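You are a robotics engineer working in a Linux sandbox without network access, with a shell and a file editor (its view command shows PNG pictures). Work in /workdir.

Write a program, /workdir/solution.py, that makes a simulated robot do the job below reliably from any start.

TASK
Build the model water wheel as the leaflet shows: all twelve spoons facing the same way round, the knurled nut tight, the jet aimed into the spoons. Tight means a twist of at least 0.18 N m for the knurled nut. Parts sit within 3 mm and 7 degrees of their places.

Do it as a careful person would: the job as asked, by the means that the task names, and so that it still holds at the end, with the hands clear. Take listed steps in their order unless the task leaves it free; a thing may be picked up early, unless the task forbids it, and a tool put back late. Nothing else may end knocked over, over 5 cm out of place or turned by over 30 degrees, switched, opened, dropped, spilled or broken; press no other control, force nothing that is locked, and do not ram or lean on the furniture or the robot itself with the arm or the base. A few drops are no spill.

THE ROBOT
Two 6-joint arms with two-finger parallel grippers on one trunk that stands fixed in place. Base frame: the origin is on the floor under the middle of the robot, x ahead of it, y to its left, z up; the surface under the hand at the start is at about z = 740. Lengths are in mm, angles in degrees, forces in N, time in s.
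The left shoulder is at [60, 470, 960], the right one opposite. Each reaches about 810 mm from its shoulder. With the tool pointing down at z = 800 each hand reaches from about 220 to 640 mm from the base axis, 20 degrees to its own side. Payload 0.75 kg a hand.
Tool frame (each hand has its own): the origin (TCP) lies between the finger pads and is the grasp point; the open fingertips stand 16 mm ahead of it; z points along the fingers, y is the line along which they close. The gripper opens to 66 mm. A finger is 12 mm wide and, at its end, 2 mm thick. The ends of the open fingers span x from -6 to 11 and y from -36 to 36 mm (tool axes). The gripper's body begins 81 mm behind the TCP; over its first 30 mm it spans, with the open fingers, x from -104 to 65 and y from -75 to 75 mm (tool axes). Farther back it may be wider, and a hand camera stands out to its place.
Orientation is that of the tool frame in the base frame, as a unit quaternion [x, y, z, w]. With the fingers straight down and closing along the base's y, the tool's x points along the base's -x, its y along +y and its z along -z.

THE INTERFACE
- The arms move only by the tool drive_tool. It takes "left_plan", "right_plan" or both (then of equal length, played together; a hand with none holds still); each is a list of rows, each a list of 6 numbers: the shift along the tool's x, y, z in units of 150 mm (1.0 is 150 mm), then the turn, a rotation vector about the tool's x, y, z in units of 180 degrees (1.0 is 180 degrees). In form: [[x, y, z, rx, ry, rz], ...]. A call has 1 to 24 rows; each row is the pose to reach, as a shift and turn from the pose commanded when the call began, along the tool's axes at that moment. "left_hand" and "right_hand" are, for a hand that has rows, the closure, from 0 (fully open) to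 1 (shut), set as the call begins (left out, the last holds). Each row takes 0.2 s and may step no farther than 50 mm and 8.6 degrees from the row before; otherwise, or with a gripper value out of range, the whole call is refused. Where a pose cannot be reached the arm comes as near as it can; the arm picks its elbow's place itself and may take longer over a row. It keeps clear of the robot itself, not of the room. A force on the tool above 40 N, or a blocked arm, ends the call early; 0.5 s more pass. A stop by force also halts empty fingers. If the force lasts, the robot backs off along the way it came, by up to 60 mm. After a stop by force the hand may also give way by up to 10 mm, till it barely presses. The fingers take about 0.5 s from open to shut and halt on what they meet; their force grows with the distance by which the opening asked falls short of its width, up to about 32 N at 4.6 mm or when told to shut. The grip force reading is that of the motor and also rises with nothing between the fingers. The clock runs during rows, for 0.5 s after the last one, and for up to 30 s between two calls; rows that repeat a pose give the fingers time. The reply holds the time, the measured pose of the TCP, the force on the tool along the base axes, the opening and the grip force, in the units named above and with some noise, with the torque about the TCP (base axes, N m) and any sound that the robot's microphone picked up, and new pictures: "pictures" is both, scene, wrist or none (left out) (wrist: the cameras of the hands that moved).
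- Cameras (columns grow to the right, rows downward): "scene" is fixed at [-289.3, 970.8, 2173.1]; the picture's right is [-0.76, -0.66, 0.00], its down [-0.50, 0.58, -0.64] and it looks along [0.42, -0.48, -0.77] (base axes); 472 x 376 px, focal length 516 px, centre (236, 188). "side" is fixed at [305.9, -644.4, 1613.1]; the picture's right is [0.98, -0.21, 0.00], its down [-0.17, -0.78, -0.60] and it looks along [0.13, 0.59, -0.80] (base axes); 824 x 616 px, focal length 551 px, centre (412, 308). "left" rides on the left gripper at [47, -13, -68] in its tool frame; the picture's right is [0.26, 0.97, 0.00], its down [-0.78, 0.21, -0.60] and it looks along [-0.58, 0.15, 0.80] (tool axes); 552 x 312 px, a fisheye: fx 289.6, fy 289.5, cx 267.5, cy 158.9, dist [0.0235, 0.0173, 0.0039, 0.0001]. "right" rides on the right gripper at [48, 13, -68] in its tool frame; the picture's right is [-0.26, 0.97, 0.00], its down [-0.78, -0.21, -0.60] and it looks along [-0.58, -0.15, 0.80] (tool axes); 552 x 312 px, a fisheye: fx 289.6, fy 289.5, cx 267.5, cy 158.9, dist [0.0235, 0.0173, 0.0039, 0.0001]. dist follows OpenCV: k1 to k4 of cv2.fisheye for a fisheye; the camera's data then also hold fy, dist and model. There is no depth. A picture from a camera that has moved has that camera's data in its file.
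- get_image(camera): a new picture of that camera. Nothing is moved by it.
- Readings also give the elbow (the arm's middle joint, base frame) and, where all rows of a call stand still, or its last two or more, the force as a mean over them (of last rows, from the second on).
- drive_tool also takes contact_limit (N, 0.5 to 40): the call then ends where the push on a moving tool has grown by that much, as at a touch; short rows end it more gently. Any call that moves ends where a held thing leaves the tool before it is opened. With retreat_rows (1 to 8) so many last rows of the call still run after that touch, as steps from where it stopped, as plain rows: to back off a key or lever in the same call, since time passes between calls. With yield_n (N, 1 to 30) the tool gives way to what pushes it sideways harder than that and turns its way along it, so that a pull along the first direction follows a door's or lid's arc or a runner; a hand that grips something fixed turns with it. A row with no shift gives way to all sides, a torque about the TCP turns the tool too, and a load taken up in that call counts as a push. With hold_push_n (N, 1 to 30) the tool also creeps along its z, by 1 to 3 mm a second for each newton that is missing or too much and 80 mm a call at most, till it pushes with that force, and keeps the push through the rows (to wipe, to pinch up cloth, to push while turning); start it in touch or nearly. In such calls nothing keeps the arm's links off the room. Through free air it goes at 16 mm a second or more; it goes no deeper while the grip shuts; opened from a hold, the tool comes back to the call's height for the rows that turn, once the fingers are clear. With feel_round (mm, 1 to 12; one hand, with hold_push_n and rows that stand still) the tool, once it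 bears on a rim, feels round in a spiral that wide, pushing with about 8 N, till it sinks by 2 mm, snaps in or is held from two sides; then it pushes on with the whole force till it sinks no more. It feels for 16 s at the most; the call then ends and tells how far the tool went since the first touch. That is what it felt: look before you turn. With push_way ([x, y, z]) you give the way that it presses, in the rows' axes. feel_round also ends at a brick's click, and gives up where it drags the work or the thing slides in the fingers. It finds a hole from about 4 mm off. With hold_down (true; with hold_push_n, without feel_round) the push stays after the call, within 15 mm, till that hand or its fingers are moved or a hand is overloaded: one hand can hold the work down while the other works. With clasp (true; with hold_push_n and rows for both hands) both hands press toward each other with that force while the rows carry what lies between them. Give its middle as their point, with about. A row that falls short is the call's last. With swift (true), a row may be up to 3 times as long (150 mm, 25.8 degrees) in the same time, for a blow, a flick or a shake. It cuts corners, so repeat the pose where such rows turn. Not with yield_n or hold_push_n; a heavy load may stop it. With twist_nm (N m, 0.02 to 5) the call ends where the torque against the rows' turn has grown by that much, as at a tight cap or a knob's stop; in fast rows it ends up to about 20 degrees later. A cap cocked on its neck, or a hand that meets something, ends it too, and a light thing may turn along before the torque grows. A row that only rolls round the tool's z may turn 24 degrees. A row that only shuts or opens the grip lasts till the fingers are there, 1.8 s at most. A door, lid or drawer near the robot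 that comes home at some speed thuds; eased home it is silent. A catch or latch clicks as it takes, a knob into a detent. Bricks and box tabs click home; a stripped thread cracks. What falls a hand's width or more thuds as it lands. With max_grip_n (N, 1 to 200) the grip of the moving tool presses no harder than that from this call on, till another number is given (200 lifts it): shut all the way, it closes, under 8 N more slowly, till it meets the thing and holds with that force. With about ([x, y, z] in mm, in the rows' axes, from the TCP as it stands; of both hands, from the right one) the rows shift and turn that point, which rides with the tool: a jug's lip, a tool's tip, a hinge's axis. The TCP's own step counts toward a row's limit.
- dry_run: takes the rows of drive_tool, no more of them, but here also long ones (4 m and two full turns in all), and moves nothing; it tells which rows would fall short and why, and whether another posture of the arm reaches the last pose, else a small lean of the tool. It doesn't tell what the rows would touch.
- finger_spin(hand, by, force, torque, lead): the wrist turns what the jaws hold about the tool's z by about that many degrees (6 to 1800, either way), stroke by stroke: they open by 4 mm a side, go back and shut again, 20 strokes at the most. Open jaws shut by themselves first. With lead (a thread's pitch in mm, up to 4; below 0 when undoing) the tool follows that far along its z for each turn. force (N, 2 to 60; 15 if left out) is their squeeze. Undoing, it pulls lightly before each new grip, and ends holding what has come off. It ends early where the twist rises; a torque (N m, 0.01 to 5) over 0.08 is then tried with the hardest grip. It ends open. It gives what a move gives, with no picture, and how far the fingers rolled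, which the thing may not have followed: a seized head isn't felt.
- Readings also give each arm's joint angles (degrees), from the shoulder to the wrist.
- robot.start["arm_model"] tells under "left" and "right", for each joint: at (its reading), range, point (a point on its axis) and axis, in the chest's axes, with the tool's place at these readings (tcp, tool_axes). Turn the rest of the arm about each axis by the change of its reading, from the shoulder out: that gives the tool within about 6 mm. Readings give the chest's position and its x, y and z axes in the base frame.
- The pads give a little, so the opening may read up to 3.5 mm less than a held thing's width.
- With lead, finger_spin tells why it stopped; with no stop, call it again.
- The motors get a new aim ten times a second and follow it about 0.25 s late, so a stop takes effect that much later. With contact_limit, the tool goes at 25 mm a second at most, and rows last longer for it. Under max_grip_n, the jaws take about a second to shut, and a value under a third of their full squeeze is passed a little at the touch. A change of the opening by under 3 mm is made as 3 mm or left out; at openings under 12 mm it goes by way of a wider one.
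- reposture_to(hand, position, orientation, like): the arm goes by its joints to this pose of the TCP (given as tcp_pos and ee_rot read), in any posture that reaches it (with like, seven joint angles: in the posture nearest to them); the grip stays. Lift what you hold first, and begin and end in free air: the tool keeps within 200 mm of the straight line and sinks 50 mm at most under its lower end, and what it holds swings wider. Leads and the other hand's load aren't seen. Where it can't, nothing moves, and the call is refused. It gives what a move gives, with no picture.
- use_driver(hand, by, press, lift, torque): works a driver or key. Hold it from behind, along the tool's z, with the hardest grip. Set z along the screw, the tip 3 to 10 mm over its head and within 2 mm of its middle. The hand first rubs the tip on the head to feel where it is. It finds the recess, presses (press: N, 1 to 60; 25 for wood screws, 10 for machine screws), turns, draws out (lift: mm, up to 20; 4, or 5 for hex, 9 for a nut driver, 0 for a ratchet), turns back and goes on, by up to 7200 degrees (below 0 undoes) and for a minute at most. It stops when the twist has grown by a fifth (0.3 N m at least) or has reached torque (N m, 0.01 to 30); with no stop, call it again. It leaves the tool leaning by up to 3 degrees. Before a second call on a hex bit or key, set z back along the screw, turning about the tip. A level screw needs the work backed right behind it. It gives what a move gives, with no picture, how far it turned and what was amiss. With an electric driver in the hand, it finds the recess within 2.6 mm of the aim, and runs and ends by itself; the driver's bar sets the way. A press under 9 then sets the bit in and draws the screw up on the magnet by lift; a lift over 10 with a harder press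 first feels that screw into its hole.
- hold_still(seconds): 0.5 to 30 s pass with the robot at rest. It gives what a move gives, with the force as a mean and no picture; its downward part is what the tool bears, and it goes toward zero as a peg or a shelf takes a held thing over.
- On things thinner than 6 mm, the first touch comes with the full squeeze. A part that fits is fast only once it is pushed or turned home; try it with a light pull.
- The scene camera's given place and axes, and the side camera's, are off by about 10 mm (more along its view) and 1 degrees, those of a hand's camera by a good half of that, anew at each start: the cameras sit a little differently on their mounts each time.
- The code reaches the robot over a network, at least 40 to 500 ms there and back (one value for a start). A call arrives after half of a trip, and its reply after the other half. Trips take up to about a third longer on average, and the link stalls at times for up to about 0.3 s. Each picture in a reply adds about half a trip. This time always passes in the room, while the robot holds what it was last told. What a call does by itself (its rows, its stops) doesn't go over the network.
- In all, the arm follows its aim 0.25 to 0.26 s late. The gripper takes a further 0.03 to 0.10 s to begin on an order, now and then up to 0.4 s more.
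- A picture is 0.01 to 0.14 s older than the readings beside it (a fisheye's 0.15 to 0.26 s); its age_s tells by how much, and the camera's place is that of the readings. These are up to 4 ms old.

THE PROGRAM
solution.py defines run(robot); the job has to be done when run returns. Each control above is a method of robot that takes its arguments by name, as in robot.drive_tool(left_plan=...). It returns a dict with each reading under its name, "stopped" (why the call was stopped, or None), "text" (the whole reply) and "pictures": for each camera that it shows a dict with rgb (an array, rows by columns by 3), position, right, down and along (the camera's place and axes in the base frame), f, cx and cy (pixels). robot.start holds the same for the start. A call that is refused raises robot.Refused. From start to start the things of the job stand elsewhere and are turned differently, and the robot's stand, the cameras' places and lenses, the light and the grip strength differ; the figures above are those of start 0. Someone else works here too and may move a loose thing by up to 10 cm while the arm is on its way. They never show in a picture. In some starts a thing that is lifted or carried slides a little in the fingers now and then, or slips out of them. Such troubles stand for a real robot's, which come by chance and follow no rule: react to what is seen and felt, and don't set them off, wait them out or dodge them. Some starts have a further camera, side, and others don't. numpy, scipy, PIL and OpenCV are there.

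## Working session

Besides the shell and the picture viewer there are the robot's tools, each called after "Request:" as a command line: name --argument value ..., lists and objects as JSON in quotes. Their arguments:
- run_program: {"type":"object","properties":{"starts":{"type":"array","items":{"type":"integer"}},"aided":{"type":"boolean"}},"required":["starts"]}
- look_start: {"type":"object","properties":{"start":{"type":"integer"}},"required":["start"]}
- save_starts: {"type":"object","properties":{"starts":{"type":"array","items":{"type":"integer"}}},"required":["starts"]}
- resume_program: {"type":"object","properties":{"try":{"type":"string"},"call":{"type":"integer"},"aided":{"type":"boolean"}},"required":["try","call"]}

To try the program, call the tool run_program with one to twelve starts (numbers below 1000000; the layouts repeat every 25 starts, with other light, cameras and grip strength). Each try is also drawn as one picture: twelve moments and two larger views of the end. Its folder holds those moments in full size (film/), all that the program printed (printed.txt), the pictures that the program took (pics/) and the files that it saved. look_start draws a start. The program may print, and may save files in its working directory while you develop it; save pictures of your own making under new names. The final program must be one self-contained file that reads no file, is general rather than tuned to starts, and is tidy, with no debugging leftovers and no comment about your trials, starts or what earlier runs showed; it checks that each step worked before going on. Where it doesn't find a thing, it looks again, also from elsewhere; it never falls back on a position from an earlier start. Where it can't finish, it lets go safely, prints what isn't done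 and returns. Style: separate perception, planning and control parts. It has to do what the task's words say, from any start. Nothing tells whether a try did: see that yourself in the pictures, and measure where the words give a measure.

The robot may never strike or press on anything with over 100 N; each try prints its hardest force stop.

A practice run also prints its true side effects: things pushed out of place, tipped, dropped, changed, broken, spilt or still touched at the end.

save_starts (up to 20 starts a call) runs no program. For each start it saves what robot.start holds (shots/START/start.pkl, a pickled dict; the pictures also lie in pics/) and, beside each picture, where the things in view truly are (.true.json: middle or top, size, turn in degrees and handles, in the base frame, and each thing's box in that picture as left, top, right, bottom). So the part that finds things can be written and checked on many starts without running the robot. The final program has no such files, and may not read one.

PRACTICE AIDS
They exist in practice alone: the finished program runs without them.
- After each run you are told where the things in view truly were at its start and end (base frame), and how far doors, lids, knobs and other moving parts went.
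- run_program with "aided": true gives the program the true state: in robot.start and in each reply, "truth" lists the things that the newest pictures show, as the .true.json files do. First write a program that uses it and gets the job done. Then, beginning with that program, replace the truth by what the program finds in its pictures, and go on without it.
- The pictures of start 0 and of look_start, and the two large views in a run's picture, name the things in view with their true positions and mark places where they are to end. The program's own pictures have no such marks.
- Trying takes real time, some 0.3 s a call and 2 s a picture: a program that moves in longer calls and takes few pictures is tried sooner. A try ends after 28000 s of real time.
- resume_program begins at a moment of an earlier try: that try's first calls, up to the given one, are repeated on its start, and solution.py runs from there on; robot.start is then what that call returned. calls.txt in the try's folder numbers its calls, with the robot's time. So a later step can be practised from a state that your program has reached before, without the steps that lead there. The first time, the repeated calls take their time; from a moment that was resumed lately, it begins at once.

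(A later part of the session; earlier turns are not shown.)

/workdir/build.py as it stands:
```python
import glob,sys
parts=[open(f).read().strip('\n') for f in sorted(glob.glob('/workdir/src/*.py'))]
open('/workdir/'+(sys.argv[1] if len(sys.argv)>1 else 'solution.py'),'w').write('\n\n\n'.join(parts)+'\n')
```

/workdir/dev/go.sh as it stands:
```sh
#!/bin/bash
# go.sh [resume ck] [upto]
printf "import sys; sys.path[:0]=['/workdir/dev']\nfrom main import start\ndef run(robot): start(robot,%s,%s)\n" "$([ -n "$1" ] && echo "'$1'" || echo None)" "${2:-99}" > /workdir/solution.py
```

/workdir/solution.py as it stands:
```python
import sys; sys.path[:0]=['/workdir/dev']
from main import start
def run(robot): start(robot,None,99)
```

```bash
cd /workdir; cat src/75_crew.py; cat dev/main.py
```

```text
# ----------------------------------------------------------------------------------------------------------------
# Control: what the two arms do with parts
# ----------------------------------------------------------------------------------------------------------------

EMPTY_GAP, DRAG_PRESS = 2.5, 5.0
GENTLE_SQUEEZE, FULL_SQUEEZE = 10, 200


class Crew:
    """Both arms, and what they know of the scene."""

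    def __init__(self, robot):
        self.arms = {side: Arm(robot, side) for side in OTHER}
        for side, arm in self.arms.items():
            arm.mate = self.arms[OTHER[side]]
        self.scene = Scene()
        self.planner = Planner(self.scene, {side: arm.calibration for side, arm in self.arms.items()})

    def obstacles(self, arm):
        return self.scene.things + arm.mate.things()

    def route(self, arm, pose):
        goal = arm.calibration.joints(pose)
        return plan_route(self.scene, arm, goal, self.obstacles(arm)) if joint_room(goal, JOINT_SLACK) > 0 else None

    def move(self, arm, pose, picture=False):
        """Goes to a pose through free air."""
        if not arm.sure:
            with contextlib.suppress(Trouble):
                arm.rebase()
        route = self.route(arm, pose)
        if route is None:
            raise Trouble(f'the {arm.side} arm finds no free way')
        return arm.go_by(route, picture)

    def park(self, arm):
        pose = shift(330, -450 * INWARD[arm.side], 980) @ pointing(0, 0, 0)
        if np.linalg.norm((arm.pose - pose)[:3, 3]) > 30:
            self.move(arm, pose)

    def survey(self, arm, height, aside):
        """Views of one half of the table. Places to which the arm has no way are left out."""
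        self.park(arm.mate)
        return [self.move(arm, pose, picture=True) for pose in survey_poses(arm.calibration, height, aside)
                if self.route(arm, pose) is not None]

    def inspect(self, arm, point, count, height=150):
        """Views of a point from different sides."""
        if arm.load is None and arm.gap < FULL_GAP - 3:
            arm.set_gap(FULL_GAP)
        poses = viewpoints(self.scene, arm, point, height, count, self.obstacles(arm))
        if not poses:
            raise Trouble(f'the {arm.side} arm finds no place to look from')
        return [self.move(arm, pose, picture=True) for pose in poses]

    def check_base(self, base, views):
        """Moves the stand or the hub, and all that is joined to it, to where the views have it."""
        pose = refit_base(views, base, self.scene)
        if pose is None:
            raise Astray(base, f'the {base.shape.name} is not where it was')
        self.scene.move_base(base, pose)
        if base.shape is HUB and not self.scene.seated(COVER):
            self.count_spoons(base, views)

    def count_spoons(self, hub, views):
        """Notes which slots are filled. A spoon that counts as loose stays so, even in a slot."""
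        slots = hub.pose @ seat_of(SPOON).poses
        bases = [[spoon.base for spoon in self.scene.at_place(SPOON, slot)] for slot in slots]
        seated, clear = np.array([(hub in some, None not in some) for some in bases]).T
        filled = clear & filled_slots(clear * slot_signs(views, hub, slots), seated)
        others = self.scene.without(*self.scene.seated(SPOON))
        self.scene.things[:] = others + [Thing(SPOON, slot, hub) for slot in slots[filled]]

    def check_part(self, part, views):
        """Moves a loose part, and a mat that it lies on or at, to where the views have them."""
        for mat in self.scene.all(RACK) + self.scene.all(TRAY):
            if distances_to([mat], apply(part.pose, part.shape.outline)).min() < FIELD_REACH:
                mat.pose = refit_mat(views, mat, self.scene)
        found = refit_loose(views, part, self.scene)
        if min(found.merit, merit(views[-1:], found, self.scene.without(part), 2) + 0.2) < FAIR_MERIT:
            raise Astray(part, f'the {part.shape.name} is not where it was')
        part.pose = found.pose

    def check_load(self, arm, view):
        """Sees how a part lies in the hand. Returns whether that is still as its grip has it."""
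        shape = arm.load.shape
        if arm.gap < EMPTY_GAP:
            raise Trouble(f'the {shape.name} is not in the hand')
        found = refit_held(view, shape, arm.grip, self.obstacles(arm))
        arm.load.merit = found.merit
        if found.merit < POOR_MERIT:
            raise Trouble(f'the {shape.name} cannot be made out in the hand')
        arm.load.pose = inverse(view.tool) @ found.pose
        distance, angle = deviation(shape, arm.load.pose, inverse(arm.grip.pose))
        if distance < 4.5 and angle < 9:
            return True
        width = arm.grip.width if abs(arm.gap - arm.grip.width) < 5 else round(arm.gap)
        arm.grip = Grip(inverse(arm.load.pose), width, opening_for(width), 0.0)
        return False

    def reach(self, arm, goal):
        """Brings the open fingers from their stand-off to a pose. If they land on something, they try beside it."""
        def miss():
            return np.linalg.norm(step_between(arm.pose, aim)[:3])

        for aside in (0, -1.5, 1.5, -3, 3):
            aim = goal @ shift(0, aside, 0)
            arm.go_straight(backed(aim, 0.3))
            arm.go_straight(aim, pace=3, free=not aside)
            for _ in range(2):
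                if miss() > 0.9:
                    arm.go_straight(aim, free=False)
            if miss() < 3.5:
                return
        raise Trouble(f'something is in the way of the {arm.side} hand')

    def shut(self, arm, grip, squeeze=FULL_SQUEEZE):
        arm.set_gap(0, max_grip_n=squeeze)
        if arm.gap < max(EMPTY_GAP, grip.width - 10):
            raise Trouble(f'the {arm.side} hand did not get hold')

    def grasp(self, arm, part, hold):
        self.reach(arm, arrival(part, hold))
        self.shut(arm, hold.grip)
        arm.load, arm.grip = Thing(part.shape, inverse(hold.grip.pose)), hold.grip

    def release(self, arm, gap, picture=False):
        arm.load = arm.grip = None
        arm.set_gap(gap, max_grip_n=FULL_SQUEEZE)
        return arm.go_straight(backed(arm.pose), pace=5, picture=picture)

    def withdraw(self, arm):
        """Takes an empty hand back from what it is close to."""
        if arm.load is None and self.scene.room(apply(arm.pose, arm.points()), self.obstacles(arm)).min() < ROUTE_ROOM:
            self.release(arm, opening_for(arm.gap) if arm.closure == 1 else arm.gap)

    def take(self, arm, part, hold, views):
        """Takes up a loose part, of which there are some views."""
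        arm.set_gap(hold.grip.gap)
        self.check_part(part, views + [self.move(arm, backed(arrival(part, hold)), picture=True)])
        if np.linalg.norm(step_between(arm.pose, backed(arrival(part, hold))) / [1, 1, 1, 2, 2, 2]) > 8:
            raise Trouble(f'the {part.shape.name} lies otherwise than it seemed')
        self.planner.tried.append(arrival(part, hold))
        self.grasp(arm, part, hold)
        self.scene.things.remove(part)
        axle = self.scene.stand.place + AXLE_TOP * UP
        threaded = np.linalg.norm((part.centre - axle)[:2]) < 15
        lift = max(LIFT, threaded * (axle[2] + 20 - apply(part.pose, part.shape.corners)[:, 2].min()))
        self.check_load(arm, arm.go_straight(shift(0, 0, lift) @ arm.pose, pace=5, picture=True))
        sunk = lift - (arm.held()[0].centre - part.centre)[2]
        if sunk > 14:
            self.check_load(arm, arm.go_straight(shift(0, 0, sunk) @ arm.pose, pace=5, picture=True))

    def drag(self, arm, part, drag):
        """Presses the shut fingertips on a loose part, and draws it along."""
        arm.set_gap(0)
        self.move(arm, backed(drag.tool))
        self.planner.tried.append(drag.tool)
        arm.go_straight(backed(drag.tool, 0.2))
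        for move in (np.zeros(3), drag.move):
            arm.go_straight(shift(move - DRAG_PRESS * UP) @ drag.tool, pace=2, free=False)
        arm.go_straight(shift(LIFT * UP) @ arm.pose, pace=5)
        views, others = self.inspect(arm, part.centre + drag.move / 2, 2), self.scene.without(part)
        part.pose = best_of([refit(views, part.at(shift(share * drag.move) @ part.pose), LOOSE_SD, others)
                             for share in (0, 0.3, 0.6, 0.9)]).pose
        self.check_part(part, views)

    def pass_over(self, giver, hold):
        """Hands the load to the other arm, and gets out of its way; unless that sees it facing the other way."""
        taker, shape = giver.mate, giver.load.shape
        taker.set_gap(min(hold.grip.gap + 16, FULL_GAP))
        if not self.check_load(giver, self.move(giver, hold.meeting @ inverse(giver.load.pose), picture=True)):
            raise Trouble(f'the {shape.name} has slid in the hand')
        part = giver.held()[0]
        views = [self.move(taker, backed(arrival(part, hold), 2), picture=True)]
        views[0].blinds = hand_things(giver.pose, giver.gap)
        part, lead = either_way(views, part, partial(refit_offered, views, giver.pose), ())
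        if lead > -DOUBT:
            taker.set_gap(hold.grip.gap)
            views.append(taker.go_straight(backed(arrival(part, hold)), picture=True))
            views[1].blinds = views[0].blinds
            part = refit(views, part, SEATED_SD, ())
        if part.merit < FAIR_MERIT:
            raise Trouble(f'the {taker.side} hand cannot make out the {shape.name}')
        if lead <= -DOUBT:
            giver.load.pose = giver.load.pose @ TELLTALES[shape][0]
            giver.grip = giver.grip._replace(pose=inverse(giver.load.pose))
            return
        self.grasp(taker, part, hold)
        self.release(giver, giver.grip.gap)
        self.park(giver)
        self.check_load(taker, taker.look())

    def lower(self, arm, goal, entry):
        """Lowers the load from just over its entry to a pose, wriggling where it catches. Returns if it got there."""
        def tool(height, x=0.0, y=0.0, middle=(0.0, 0.0)):
            twist = 4 * x * y / max(np.hypot(x, y), 0.1)
            return shift(middle[0] + x, middle[1] + y, height) @ goal @ rz(twist) @ inverse(arm.load.pose)

        def miss():
            return (arm.pose @ arm.load.pose - goal)[:3, 3]

        arm.go_straight(tool(entry + 2), pace=2)
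        for height in np.linspace(entry - 4, -2, int(entry / 9) + 2):
            arm.go_straight(tool(height), pace=2, free=False)
            middle = np.zeros(2)
            for radius in (0.8, 1.5, 2.2):
                if miss()[2] > max(height + 2.5, 1.8):
                    middle -= 0.5 * miss()[:2] * (miss()[2] > entry - 1.5)
                    arm.go_along([tool(height, *point, middle) for point in (*circle(radius, 12), (0, 0))], free=False)
            if miss()[2] > max(height, 0) + 3.5:
                return False
        return True

    def seat(self, arm, base, place, views):
        """Puts the load down into a place on the base, of which there are some views, and keeps hold of it."""
        shape, entry = arm.load.shape, seat_of(arm.load.shape).entry

        def tool(height):
            return shift(0, 0, height) @ base.pose @ place @ inverse(arm.load.pose)

        for height, go in ((HOVER, partial(self.move, arm)), (5, partial(arm.go_straight, pace=3))):
            views = views + [go(tool(entry + height), picture=True)]
            if not self.check_load(arm, views[-1]):
                raise Trouble(f'the {shape.name} has slid in the hand')
            self.check_base(base, views)
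            if self.scene.at_place(shape, base.pose @ place):
                raise Trouble(f'the place for the {shape.name} is taken')
        try:
            if not self.lower(arm, base.pose @ place, entry):
                raise Trouble(f'the {shape.name} does not go into its place')
        except Trouble:
            rise = (tool(entry + HOVER) - arm.pose)[2, 3]
            arm.go_straight(shift(0, 0, rise) @ arm.pose, pace=4, free=False)
            raise

    def put_down(self, arm):
        """Lays the load on a free spot, and leaves it to the scene."""
        pose = self.planner.resting_pose(arm.side, arm.load, arm.points())
        if pose is None:
            raise Trouble(f'there is no room to put the {arm.load.shape.name} down')
        self.move(arm, shift(0, 0, 40) @ pose)
        for height in range(32, -9, -4):
            arm.go_straight(shift(0, 0, height) @ pose, pace=2, free=False)
            if (arm.pose - pose)[2, 3] > height + 3:
                break
        part = arm.held()[0]
        self.release(arm, arm.grip.gap)
        self.scene.things.append(part)

    def turn_wheel(self, hub, angle):
        """Turns the wheel by its sleeve, anticlockwise by an angle or by as much of it as one stroke allows."""
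        things = self.scene.without(hub)
        strokes = [self.planner.stroke(side, SLEEVE_GRIPS, hub.pose, things, abs(angle)) for side in OTHER]
        if not any(strokes):
            raise Trouble('no hand can turn the wheel')
        stroke = min(filter(None, strokes), key=lambda item: item.cost)
        arm, headings = self.arms[stroke.side], stroke.headings[::-1 if angle > 0 else 1]
        self.park(arm.mate)
        before = hub.pose
        self.check_base(hub, self.inspect(arm, hub.centre, 2))
        frame = shift(hub.place) @ shift(-before[:3, 3]) @ before
        tools = [frame @ rz(turn) @ stroke.grip.pose for turn in headings]
        arm.set_gap(stroke.grip.gap)
        self.move(arm, backed(tools[0]))
        self.reach(arm, tools[0])
        self.shut(arm, stroke.grip, GENTLE_SQUEEZE)
        arm.go_along(tools[1:], free=False)
        self.scene.move(hub, hub.pose @ rz(headings[-1] - headings[0]))
        self.release(arm, stroke.grip.gap)

    def draw_stand(self, arm, stand, move):
        """Slides the bare stand by its axle."""
        grip = AXLE_GRIPS[self.planner.pick_costs(arm.side, stand, AXLE_GRIPS, self.scene.without(stand)).argmin()]
        arm.set_gap(grip.gap)
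        self.move(arm, backed(stand.pose @ grip.pose))
        self.reach(arm, stand.pose @ grip.pose)
        self.shut(arm, grip)
        start = aim = arm.pose
        for _ in range(4):
            rest = (move - (arm.pose - start)[:3, 3]) * [1, 1, 0]
            if np.linalg.norm(rest) > 3:
                aim = shift(0.9 * rest) @ aim
                arm.go_straight(aim, pace=2, free=False)
        arm.go_straight(arm.pose, free=False)
        stand.pose = shift((arm.pose - start)[:3, 3] * [1, 1, 0]) @ stand.pose
        self.release(arm, grip.gap)
"""dev runner: the real Job with logging, snapshots, checkpoints. RESUME='run_dir/ck_x.pkl' resumes."""
from lib import *
import lib, copyreg, traceback, resource
def _shape(name,k): return [v for v in vars(lib).values() if isinstance(v,Shape) and v.name==name][k]
def _red(sh):
    same=[v for v in vars(lib).values() if isinstance(v,Shape) and v.name==sh.name]; return _shape,(sh.name,[id(v) for v in same].index(id(sh)))
copyreg.pickle(Shape,_red)
View.__getstate__=lambda s:{**s.__dict__,'tensors':{},'rgb':None,'free':None}
View.__copy__=lambda s:(lambda v:(v.__dict__.update(s.__dict__),v)[1])(View.__new__(View))
from t9 import wdesc
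class Spy:
    def __init__(s,r): s.r=r; s.start=r.start; s.n=0; s.last=r.start; s.seen=None
    def __getstate__(s): return {'n':s.n}
    def __setstate__(s,d): s.__dict__.update(d)
    def __getattr__(s,name):
        if name.startswith('__') or name=='r': raise AttributeError(name)
        if name=='Refused': return s.r.Refused
        def f(**k):
            rep=getattr(s.r,name)(**k); s.n+=1; s.last=rep; s.seen=rep.get('truth') or s.seen
            for w in ('thud','crack','click'):
                if w in rep['text']: log('SOUND',w)
            return rep
        return f
S=[None]
def log(*a):
    with open('log.txt','a') as f: print(S[0].n if S[0] else 0,*[np.round(x,1) if isinstance(x,np.ndarray) else f'{x:.2f}' if isinstance(x,float) else x for x in a],file=f)
def patch(owner,name):
    def deco(f):
        old=getattr(owner,name); setattr(owner,name,lambda *a,**k:f(old,*a,**k))
    return deco
def caller(skip=('<lambda>','_')):
    return [f.name for f in traceback.extract_stack()[:-1] if '/src/' in f.filename and f.name not in ('<genexpr>','<listcomp>')][-1]
@patch(Arm,'view_of')
def _(old,s,reply):
    v=old(s,reply); v.n=S[0].n; return v
DEPTH=[0]
def record(tag,views,thing,f,others,t,extra='',sd=None):
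    st=np.r_[f.centre-thing.centre,step_between(thing.pose,f.pose)[3:]]
    log(' ',tag,thing.shape.name,views[-1].calibration.side[0],len(views),'m',float(f.merit),st,extra,f'{time.process_time()-t:.1f}s')
    if not glob.glob(f'o{S[0].n:04d}_{tag}_{thing.shape.name}*'): cv2.imwrite(f'o{S[0].n:04d}_{tag}_{thing.shape.name}.jpg',overlay(views[-1],f.pieces(),1.5,[o for o in others if o is not thing]),[1,80])
    with open('refits.pkl','ab') as o: pickle.dump((S[0].n,tag,views,thing,sd,list(others),None,f),o)
def deep(old,*a,**k):
    DEPTH[0]+=1
    try: return old(*a,**k)
    finally: DEPTH[0]-=1
LAST=[None]
@patch(lib,'refit')
def _(old,views,thing,sd,others,pivot=None):
    t=time.process_time(); f=old(views,thing,sd,others,pivot); LAST[0]=f
    if not DEPTH[0]: record(caller().replace('refit_',''),views,thing,f,others,t,sd=sd)
    return f
@patch(lib,'refit_loose')
def _(old,views,part,scene):
    t=time.process_time(); f=deep(old,views,part,scene); record('loose',views,part,f,scene.without(part),t); return f
@patch(lib,'refit_held')
def _(old,view,shape,grip,others):
    t=time.process_time(); f=deep(old,view,shape,grip,others); bare=copy.copy(view); bare.blinds=[]
    record('held',[bare],Thing(shape,view.tool@inverse(grip.pose)),f,others,t,f'gap {view.gap:.1f}',sd=grip); return f
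@patch(lib,'either_way')
def _(old,views,part,fit,others):
    t=time.process_time(); top=not DEPTH[0]; f,lead=deep(old,views,part,fit,others); LAST[0]=lead
    if top: record('offered',views,part,f,others,t,f'lead {lead:.0f}')
    return f,lead
@patch(lib,'refit_seated')
def _(old,views,shape,goal,scene):
    t=time.process_time(); f,lead=deep(old,views,shape,goal,scene); record('seated',views,Thing(shape,goal),f,scene.without(*scene.at_place(shape,goal)),t,f'lead {LAST[0]:.0f}'+' OFF'*bool(lead==-np.inf)); return f,lead
@patch(lib,'refit_base')
def _(old,views,base,scene):
    t=time.process_time(); p=deep(old,views,base,scene); f=LAST[0]
    if p is not None: m=f.merit; f=f.at(p); f.merit=m
    record('base',views,base.at(base.pose),f,scene.without(base),t,'LOST'*(p is None)); return p
@patch(lib,'refit_mat')
def _(old,views,mat,scene):
    p=deep(old,views,mat,scene)
    if p is not mat.pose: log('! mat',mat.shape.name,step_between(mat.pose,p))
    return p
@patch(lib,'filled_slots')
def _(old,signs,before):
    r=old(signs,before); pic=lambda b:''.join('.X'[int(x)] for x in b)
    if (r!=before).any() or (signs*(2*r-1)<-0.2).any(): log('  CENSUS',pic(before),pic(r),signs)
    return r
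@patch(Planner,'way')
def _(old,s,shape,*a,**k):
    t=time.process_time(); w=old(s,shape,*a,**k); log('  way',caller()[4:],wdesc(shape,w),f'{time.process_time()-t:.1f}s'); return w
@patch(Crew,'shut')
def _(old,s,arm,grip,*a):
    try: old(s,arm,grip,*a)
    finally: log('  shut',arm.side[0],'gap',float(arm.gap),'of',grip.width)
@patch(Crew,'reach')
def _(old,s,arm,goal):
    try: old(s,arm,goal)
    finally: log('  reach',step_between(arm.pose,goal))
@patch(Crew,'lower')
def _(old,s,arm,goal,entry):
    follow=arm.follow; out=[]
    def f(aims,*a,**k):
        r=follow(aims,*a,**k); d=apply(inverse(goal),(arm.pose@arm.load.pose)[:3,3]); out.append(('o' if len(aims)>12 else '')+f'{d[0]:.1f},{d[1]:.1f},{(arm.pose@arm.load.pose-goal)[2,3]:.1f}'); return r
    arm.follow=f
    try:
        ok=old(s,arm,goal,entry)
        return ok
    finally: del arm.follow; log('  lower',' '.join(out))
@patch(Crew,'turn_wheel')
def _(old,s,hub,angle): log('  turn_wheel',angle); return old(s,hub,angle)
@patch(Crew,'draw_stand')
def _(old,s,arm,stand,move):
    p=stand.place.copy(); old(s,arm,stand,move); log('! draw',move,stand.place-p)
@patch(Crew,'drag')
def _(old,s,arm,part,drag):
    follow=arm.follow; out=[]
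    def f(aims,*a,**k):
        r=follow(aims,*a,**k); out.append(str(np.round((arm.pose-drag.tool)[:3,3],1))); return r
    arm.follow=f; c=part.centre
    try: old(s,arm,part,drag)
    finally: del arm.follow; log('! drag',arm.side[0],c,drag.move,'cost',float(drag.cost),' '.join(out[2:4]),'->',part.centre-c)
@patch(Crew,'put_down')
def _(old,s,arm): log('  put_down'); return old(s,arm)
@patch(Arm,'twist_about')
def _(old,s,p):
    t=old(s,p); TW.append(f'{t*100:.0f}'); return t
TW=[]
@patch(Job,'check_nut')
def _(old,s,*a):
    g=old(s,*a); log('  nut gap',float(g),'twists',' '.join(TW)); TW.clear(); return g
@patch(lib,'find')
def _(old,views,shape,*a,**k):
    t=time.process_time(); f=old(views,shape,*a,**k); log('  find',shape.name,' '.join(f'{x.merit:.2f}' for x in f),f[0].centre if len(f)==1 else '',f'{time.process_time()-t:.0f}s'); return f
@patch(Job,'choose')
def _(old,s,shape,*a):
    part,way=old(s,shape,*a); log('  chose',shape.name,part.centre); return part,way
@patch(Job,'recover')
def _(old,s,trouble,**k):
    log('TROUBLE',trouble,*([] if isinstance(trouble,Trouble) else ['EXC']+traceback.format_exception(trouble)[-3:]))
    if S[0] and S[0].seen: pickle.dump(S[0].seen,open(f'truth{S[0].n}.pkl','wb'))
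    return old(s,trouble,**k)
def start(robot,resume=None,upto=99,spoons=13):
    skip=False
    if resume:
        job,spy,index=pickle.load(open('/workdir/runs/'+resume,'rb')); spy.r=robot; spy.start=spy.last=robot.start; spy.seen=None
    else: spy=Spy(robot); job=Job(spy); index=0
    job.planner.__dict__.setdefault('tried',[]); job.__dict__.setdefault('surveys',1)
    S[0]=spy; steps=job.steps(); t0=time.time()
    for k,(name,step) in list(enumerate(steps))[index:upto]:
        if 3<k<17 and (skip or k-3>spoons): continue
        log('STEP',k,name,f'{time.time()-t0:.0f}s')
        try: ok=job.persist(name,step)
        except Exception: log(traceback.format_exc()); print(traceback.format_exc()[-600:]); ok=False
        skip|=not ok
        if not ok:
            log('FAILED',name); print('NOT DONE',name); job.persist(*steps[-1])
            if k<4: break
        pickle.dump((job,spy,k+1),open(f'ck_{k+1}.pkl','wb'))
    log('END',f'cpu {time.process_time():.0f}s wall {time.time()-t0:.0f}s mem {resource.getrusage(0).ru_maxrss//1024}MB')
```

```bash
cd /workdir; cat src/80_job.py
```

```text
# ----------------------------------------------------------------------------------------------------------------
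# The job
# ----------------------------------------------------------------------------------------------------------------

ATTEMPTS = 14
SURVEYS = ((250, 0), (215, 30), (235, -30), (195, 0))
TIGHT_TWIST, MOST_TURNS = 0.2, 7
RECKONING_ERRORS = (ArithmeticError, LookupError, ValueError, cv2.error)


class Job:
    """The steps of the leaflet. Each is checked, and tried again if it did not work."""

    def __init__(self, robot):
        self.crew = Crew(robot)
        self.arms, self.scene, self.planner = self.crew.arms, self.crew.scene, self.crew.planner
        self.missing, self.stand_home, self.surveys = {}, None, 0

    def steps(self):
        def fitting(shape):
            return f'fit the {shape.name}', partial(self.fit, shape, 1)

        spoons = [(f'fit spoon {count}', partial(self.fit, SPOON, count)) for count in range(1, SLOTS + 1)]
        return [('find the parts', self.find_parts), ('set the stand within reach', self.set_stand), fitting(WASHER),
                fitting(HUB), *spoons, ('check the spoons', self.check_spoons), fitting(COVER), fitting(NUT),
                ('tighten the nut', self.tighten), fitting(PULLEY), fitting(NOZZLE),
                ('take the hands away', self.clear_hands)]

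    def persist(self, name, step):
        """Returns whether the step was done in the end."""
        trouble = None
        for attempt in range(ATTEMPTS):
            try:
                if trouble:
                    self.recover(trouble, afresh=attempt % 5 == 0)
                step()
                return True
            except (Trouble, *RECKONING_ERRORS) as error:
                print(f'{name}: {error}')
                trouble = error
        return False

    def recover(self, trouble, afresh):
        """Frees the hands, and brings the scene up to date after some trouble. Afresh, a load is put down."""
        for arm in self.arms.values():
            if arm.load is not None and arm.gap < EMPTY_GAP:
                self.missing[arm.load.shape] = np.r_[arm.held()[0].centre[:2], TABLE + 20]
                arm.load = arm.grip = None
        for arm in self.arms.values():
            self.crew.withdraw(arm)
        if isinstance(trouble, Astray):
            if trouble.thing.base is None and trouble.thing.shape is not STAND:
                self.missing[trouble.thing.shape] = trouble.thing.centre
                self.scene.things[:] = self.scene.without(trouble.thing)
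            else:
                self.find_stand()
        for arm in self.arms.values():
            if arm.load is not None and (afresh or arm.load.merit < POOR_MERIT):
                self.crew.put_down(arm)

    def free_arm(self, point):
        """The empty hand that is nearest to a point, with the other out of its way."""
        arm = min((arm for arm in self.arms.values() if arm.load is None),
                  key=lambda arm: np.linalg.norm(point - SHOULDERS[arm.side]))
        self.crew.park(arm.mate)
        return arm

    def survey(self):
        """Views of the whole table; each time from other places."""
        for arm in self.arms.values():
            if arm.gap < FULL_GAP - 3:
                arm.set_gap(FULL_GAP)
        height, aside = SURVEYS[self.surveys % len(SURVEYS)]
        self.surveys += 1
        return [view for side in (RIGHT, LEFT) for view in self.crew.survey(self.arms[side], height, aside)]

    def find_parts(self):
        views = self.survey()
        self.scene.furnish(*read_surveys(views))
        self.stand_home = self.scene.stand.place.copy()
        for shape in LOOKS:
            self.scene.things += find(views, shape, self.scene, SLOTS if shape is SPOON else 1)

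    def set_stand(self):
        """Draws the stand a little nearer, if the hands could hardly get at its socket where it is."""
        stand = self.scene.stand
        if self.planner.stand_shift(stand, self.stand_home) is not None:
            arm = self.free_arm(stand.place)
            self.look_at_base(arm, WASHER)
            move = self.planner.stand_shift(stand, self.stand_home)
            if move is not None:
                self.crew.draw_stand(arm, stand, move)
                self.look_at_base(arm, WASHER)

    def find_stand(self):
        stand = self.scene.stand
        point = stand.place + 60 * UP
        views = self.crew.inspect(self.free_arm(point), point, 4, 240)
        self.scene.move(stand, find_landmark(views, STAND, stand.place[:2] + [[-260], [260]]).pose)
        self.stand_home = stand.place.copy()

    def search(self, shape, views, bounds=None):
        """Adds a part of a shape to the scene, if the views show one on the table or on the stand."""
        for raised in (0, 25, 50):
            found = find(views, shape, self.scene, 1, bounds, raised)
            self.scene.things += found
            if found:
                return True
        return False

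    def search_near(self, shape, point):
        arm, views = self.free_arm(point), []
        for height, reach in ((180, 140), (270, 240)):
            views += self.crew.inspect(arm, point, 3, height)
            if self.search(shape, views, point[:2] + [[-reach], [reach]]):
                return

    def base_for(self, shape):
        return self.scene.all(seat_of(shape).base)[0]

    def places_for(self, shape):
        return self.base_for(shape).pose @ seat_of(shape).poses

    def free_places(self, shape, part=None):
        """For each place of a shape's seat, whether it is free, or will be once a part has been taken."""
        return np.array([all(thing is part for thing in self.scene.at_place(shape, pose))
                         for pose in self.places_for(shape)])

    def choose(self, shape, drags=3):
        """A loose part of a shape, and its way. It is looked for where it went missing, or else everywhere.

        If there is little room for the fingers round it, it is drawn clear first, so many times at the most.
        """
        if shape in self.missing:
            self.search_near(shape, self.missing.pop(shape))
        if not self.scene.loose(shape) and not self.search(shape, self.survey()):
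            raise Trouble(f'no {shape.name} is to be seen')
        for part in self.planner.in_turn(self.scene.loose(shape)):
            way = self.planner.way_from_table(part, self.places_for(shape))
            if drags and not (way and way.holds[0].askew is STRAIGHT) and self.draw_clear(part):
                return self.choose(shape, drags - 1)
            if way:
                return part, way
        part = self.scene.loose(shape)[0]
        self.look_at_base(self.free_arm(self.places_for(shape)[0, :3, 3]), shape)
        self.crew.check_part(part, self.crew.inspect(self.free_arm(part.centre), part.centre, 3))
        raise Trouble(f'the hands cannot get at the {shape.name}')

    def draw_clear(self, part):
        """Draws a loose part to where there is more room round it. Returns whether there was a way to try that."""
        drag = self.planner.drag(part)
        if drag is None:
            return False
        arm = self.arms[drag.side]
        self.crew.park(arm.mate)
        self.crew.check_part(part, self.crew.inspect(arm, part.centre, 2))
        drag = self.planner.drag(part)
        if drag and drag.side == arm.side:
            self.crew.drag(arm, part, drag)
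        return True

    def fetch(self, shape):
        """Takes up a part. Returns the views of its base that were taken for it."""
        part, way = self.choose(shape)
        base_views, last = [], way.holds[-1]
        if shape is not SPOON or not self.scene.seated(SPOON):
            base_views = self.look_at_base(self.arms[last.side], shape)
        if shape is SPOON and not self.scene.on_wheel(part):
            base_views = self.turn_wheel_to(last) or base_views

        def way_for(hand):
            places = self.places_for(shape)
            return (self.planner.way_from_table(part, places[self.free_places(shape, part)], [hand.side])
                    or self.scene.on_wheel(part) and self.planner.way_from_table(part, places, [hand.side]))

        first = self.arms[way.holds[0].side]
        for arm in (first, first.mate):
            if arm is first or way_for(arm):
                self.crew.park(arm.mate)
                views = self.crew.inspect(arm, part.centre, 2)
                self.crew.check_part(part, views)
                way = way_for(arm)
                if way:
                    self.crew.take(arm, part, way.holds[0], views)
                    return base_views
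        raise Trouble(f'the hands cannot get at the {shape.name}')

    def turn_wheel_to(self, hold):
        """Turns the wheel till a hold can get at a free slot. Returns the views taken after that, if it was turned."""
        views = []
        for _ in range(4):
            turn = self.planner.wheel_turn(hold, self.places_for(SPOON), self.free_places(SPOON))
            if not turn:
                break
            self.crew.turn_wheel(self.base_for(SPOON), turn * 360 // SLOTS)
            views = self.look_at_base(self.arms[hold.side], SPOON)
        return views

    def look_at_base(self, arm, shape):
        """Brings the place of a shape's seat up to date. Returns the views that were taken."""
        base, seat = self.base_for(shape), seat_of(shape)
        self.crew.park(arm.mate)
        views = self.crew.inspect(arm, apply(base.pose, seat.poses[:, :3, 3].mean(0) + seat.entry / 2 * UP), 2)
        self.crew.check_base(base, views)
        if shape is PULLEY:
            base.pose = refit_square(views, base, self.scene)
        return views

    def carrier(self):
        return next((arm for arm in self.arms.values() if arm.load is not None), None)

    def fit(self, shape, count):
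        """Sees to it that so many parts of a shape are in their places."""
        while len(self.scene.seated(shape)) < count:
            if self.carrier():
                self.crew.check_load(self.carrier(), self.carrier().look())
            base_views = self.look_at_base(self.carrier(), shape) if self.carrier() else self.fetch(shape)
            base, places = self.base_for(shape), seat_of(shape).poses[self.free_places(shape)]
            for _ in range(5):
                arm = self.carrier()
                grip = arm.grip._replace(pose=inverse(arm.load.pose))
                way = self.planner.way_from_hand(arm.side, shape, grip, base.pose @ places)
                if way is None:
                    self.crew.put_down(arm)
                    raise Trouble(f'the {shape.name} has to be taken anew')
                if len(way.holds) == 1:
                    break
                self.crew.pass_over(arm, way.holds[1])
            else:
                raise Trouble(f'the {shape.name} still lies wrongly in the hand')
            self.crew.park(arm.mate)
            place = places[self.planner.nearest_goal(arm.side, arm.joints, shape, grip, base.pose @ places)]
            self.crew.seat(arm, base, place, [view for view in base_views if view.calibration is arm.calibration])
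            self.check_seated(arm, shape, place, [self.crew.release(arm, arm.grip.gap, picture=True)])

    def check_seated(self, arm, shape, place, views):
        """Checks that a part is in a place on its base, from more sides if some views leave doubt."""
        base = self.base_for(shape)
        part = Thing(shape, base.pose @ place)
        self.scene.set_place(shape, part.pose, part)
        found, lead = refit_seated(views, shape, part.pose, self.scene)
        if lead < DOUBT:
            views = self.crew.inspect(arm, part.centre, 2)
            self.crew.check_base(base, views)
            self.scene.things.remove(part)
            found, lead = refit_seated(views, shape, base.pose @ place, self.scene)
        if lead < -DOUBT:
            self.scene.set_place(shape, base.pose @ place, found)
            self.crew.check_part(found, views)
            raise Trouble(f'the {shape.name} is not in its place')
        self.scene.set_place(shape, base.pose @ place, Thing(shape, base.pose @ place, base))

    def check_spoons(self):
        """Looks the wheel over; spoons that are not in their slots are fitted again."""
        self.fit(SPOON, SLOTS)
        hub = self.base_for(SPOON)
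        arm = self.free_arm(hub.centre)
        views = self.crew.inspect(arm, hub.centre, 4, 190)
        self.crew.check_base(hub, views)
        if len(self.scene.seated(SPOON)) < SLOTS:
            raise Trouble('a slot is empty')
        for slot in seat_of(SPOON).poses:
            self.check_seated(arm, SPOON, slot, views)

    def tighten(self):
        """One hand holds the wheel by a spoon, and the other turns the nut till both feel the twist."""
        hub, nut = self.base_for(NUT), self.scene.seated(NUT)[0]
        plan = self.planner.tightening(nut)
        if plan is None:
            raise Trouble('the hands cannot both get at the wheel')
        stroke, spoon, grip = plan
        arm = self.arms[stroke.side]
        self.look_at_base(arm.mate, NUT)
        arm.mate.set_gap(grip.gap)
        self.crew.move(arm.mate, backed(spoon.pose @ grip.pose))
        self.crew.reach(arm.mate, spoon.pose @ grip.pose)
        self.crew.shut(arm.mate, grip)
        self.crew.check_base(hub, self.crew.inspect(arm, nut.place, 2, 130))

        def tools():
            return [shift(nut.place) @ rz(turn) @ stroke.grip.pose for turn in stroke.headings]

        arm.set_gap(stroke.grip.gap)
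        self.crew.move(arm, backed(tools()[0]))
        self.crew.reach(arm, tools()[0])
        twists, gaps, sweep = [], [], np.ptp(stroke.headings)
        for _ in range(MOST_TURNS * 360 // sweep):
            idle = sweep * sum(gap < 0.8 for gap in gaps)
            self.crew.shut(arm, stroke.grip, GENTLE_SQUEEZE + 3 * max(idle // 180 - 1, 0))
            tight = self.turn_nut(arm, tools(), nut.place, twists)
            arm.set_gap(stroke.grip.gap)
            if tight:
                gaps.append(self.check_nut(nut, arm.go_straight(backed(arm.pose), pace=5, picture=True), 0))
                break
            gaps.append(self.check_nut(nut, arm.go_along(tools()[::-1], picture=True), PITCH * sweep / 360))
        self.crew.release(arm.mate, grip.gap)
        if not tight or min(gaps[-2:]) > 2:
            raise Trouble('the nut is not tight on the cover')

    def turn_nut(self, arm, tools, centre, twists):
        """Makes one stroke, a little at a time, and notes the twists. It ends when the nut has clearly felt tight."""
        for first in range(1, len(tools), 4):
            arm.go_along([shift(-0.7 * UP) @ tool for tool in tools[first:first + 4]], free=False)
            both = arm.twist_about(centre), -arm.mate.twist_about(centre)
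            twists.append(min(np.mean(both), min(both) + 0.06))
            if sum(max(twist - TIGHT_TWIST, 0) for twist in twists) > 0.15:
                return True
        return False

    def check_nut(self, nut, view, sunk):
        """Sees where the nut is after it should have sunk by so much. Returns how far it is above the cover."""
        hub, lowest = nut.base, DRUM_TOP + COVER_TOP + NUT_HEIGHT / 2
        nut.pose = hub.pose @ shift(0, 0, max(apply(inverse(hub.pose), nut.place)[2] - sunk, lowest))
        laden, others = self.scene.laden(hub), self.scene.without(hub, *self.scene.borne_by(hub))
        self.scene.move_base(hub, align([view], laden, AXLE_SD, NARROW, others).pose)
        nut.pose = refit([view], nut, np.array([0.3, 0.3, 1.5, 0.3, 0.3, 0.3]), self.scene.things).pose
        return apply(inverse(hub.pose), nut.place)[2] - lowest

    def clear_hands(self):
        for arm in self.arms.values():
            self.crew.withdraw(arm)
        for arm in self.arms.values():
            if arm.load is not None:
                self.crew.put_down(arm)
        for arm in self.arms.values():
            self.crew.park(arm)


def run(robot):
    job = Job(robot)
    steps = job.steps()
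    for index, (name, step) in enumerate(steps):
        if not job.persist(name, step):
            print('Not done:', ', '.join(name for name, _ in steps[index:-1]))
            job.persist(*steps[-1])
            return
    print('The water wheel is built.')
```

```bash
cd /workdir; export OMP_NUM_THREADS=1 OPENBLAS_NUM_THREADS=1; python3 build.py /../tmp/built.py 2>/dev/null || python3 build.py built_tmp.py; ls /tmp/built.py built_tmp.py 2>/dev/null; awk 'length>120{print FILENAME": "FNR}' src/*.py; cd dev; (timeout 280 python3 dry.py 0 2 2>&1 | tail -8) & (timeout 280 python3 dry.py 22 5 2>&1 | tail -8); wait
```

```text
/tmp/built.py
22 32s calls 784 rows 7223 pics 211 turns 2 ! draw [-39.5 -14.4   0. ] [-39.1 -14.3   0. ]; ! drag l [632.  355.  745.8] [-12.5  21.7   0. ] cost 2.1 [-0.   0.  -5.1] [-12.5  21.7  -5.1] -> [0. 0. 0.]
5 34s calls 736 rows 6852 pics 206 turns 4 ! drag l [287.5 260.7 749.8] [-12.5 -21.7   0. ] cost 0.9 [-0.  0. -5.] [-12.5 -21.6  -5. ] -> [0. 0. 0.]
0 49s calls 791 rows 7240 pics 214 turns 3 ! drag l [471.5 162.1 744.2] [25.  0.  0.] cost 0.6 [-0.  0. -5.] [25.  0. -5.] -> [0. 0. 0.]
2 18s calls 689 rows 6550 pics 194 turns 4 ! drag l [502.4 396.1 750. ] [ 0. 25.  0.] cost 0.2 [-0. -0. -5.] [-0. 25. -5.] -> [0. 0. 0.]
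```

```bash
cd /workdir; rm -f built_tmp.py; bash dev/go.sh; cat solution.py; rm -rf src_030; cp -r src src_030; df -h . | tail -1
```

```text
import sys; sys.path[:0]=['/workdir/dev']
from main import start
def run(robot): start(robot,None,99)
/dev/vda        252G  7.6G   74G  10% /
```

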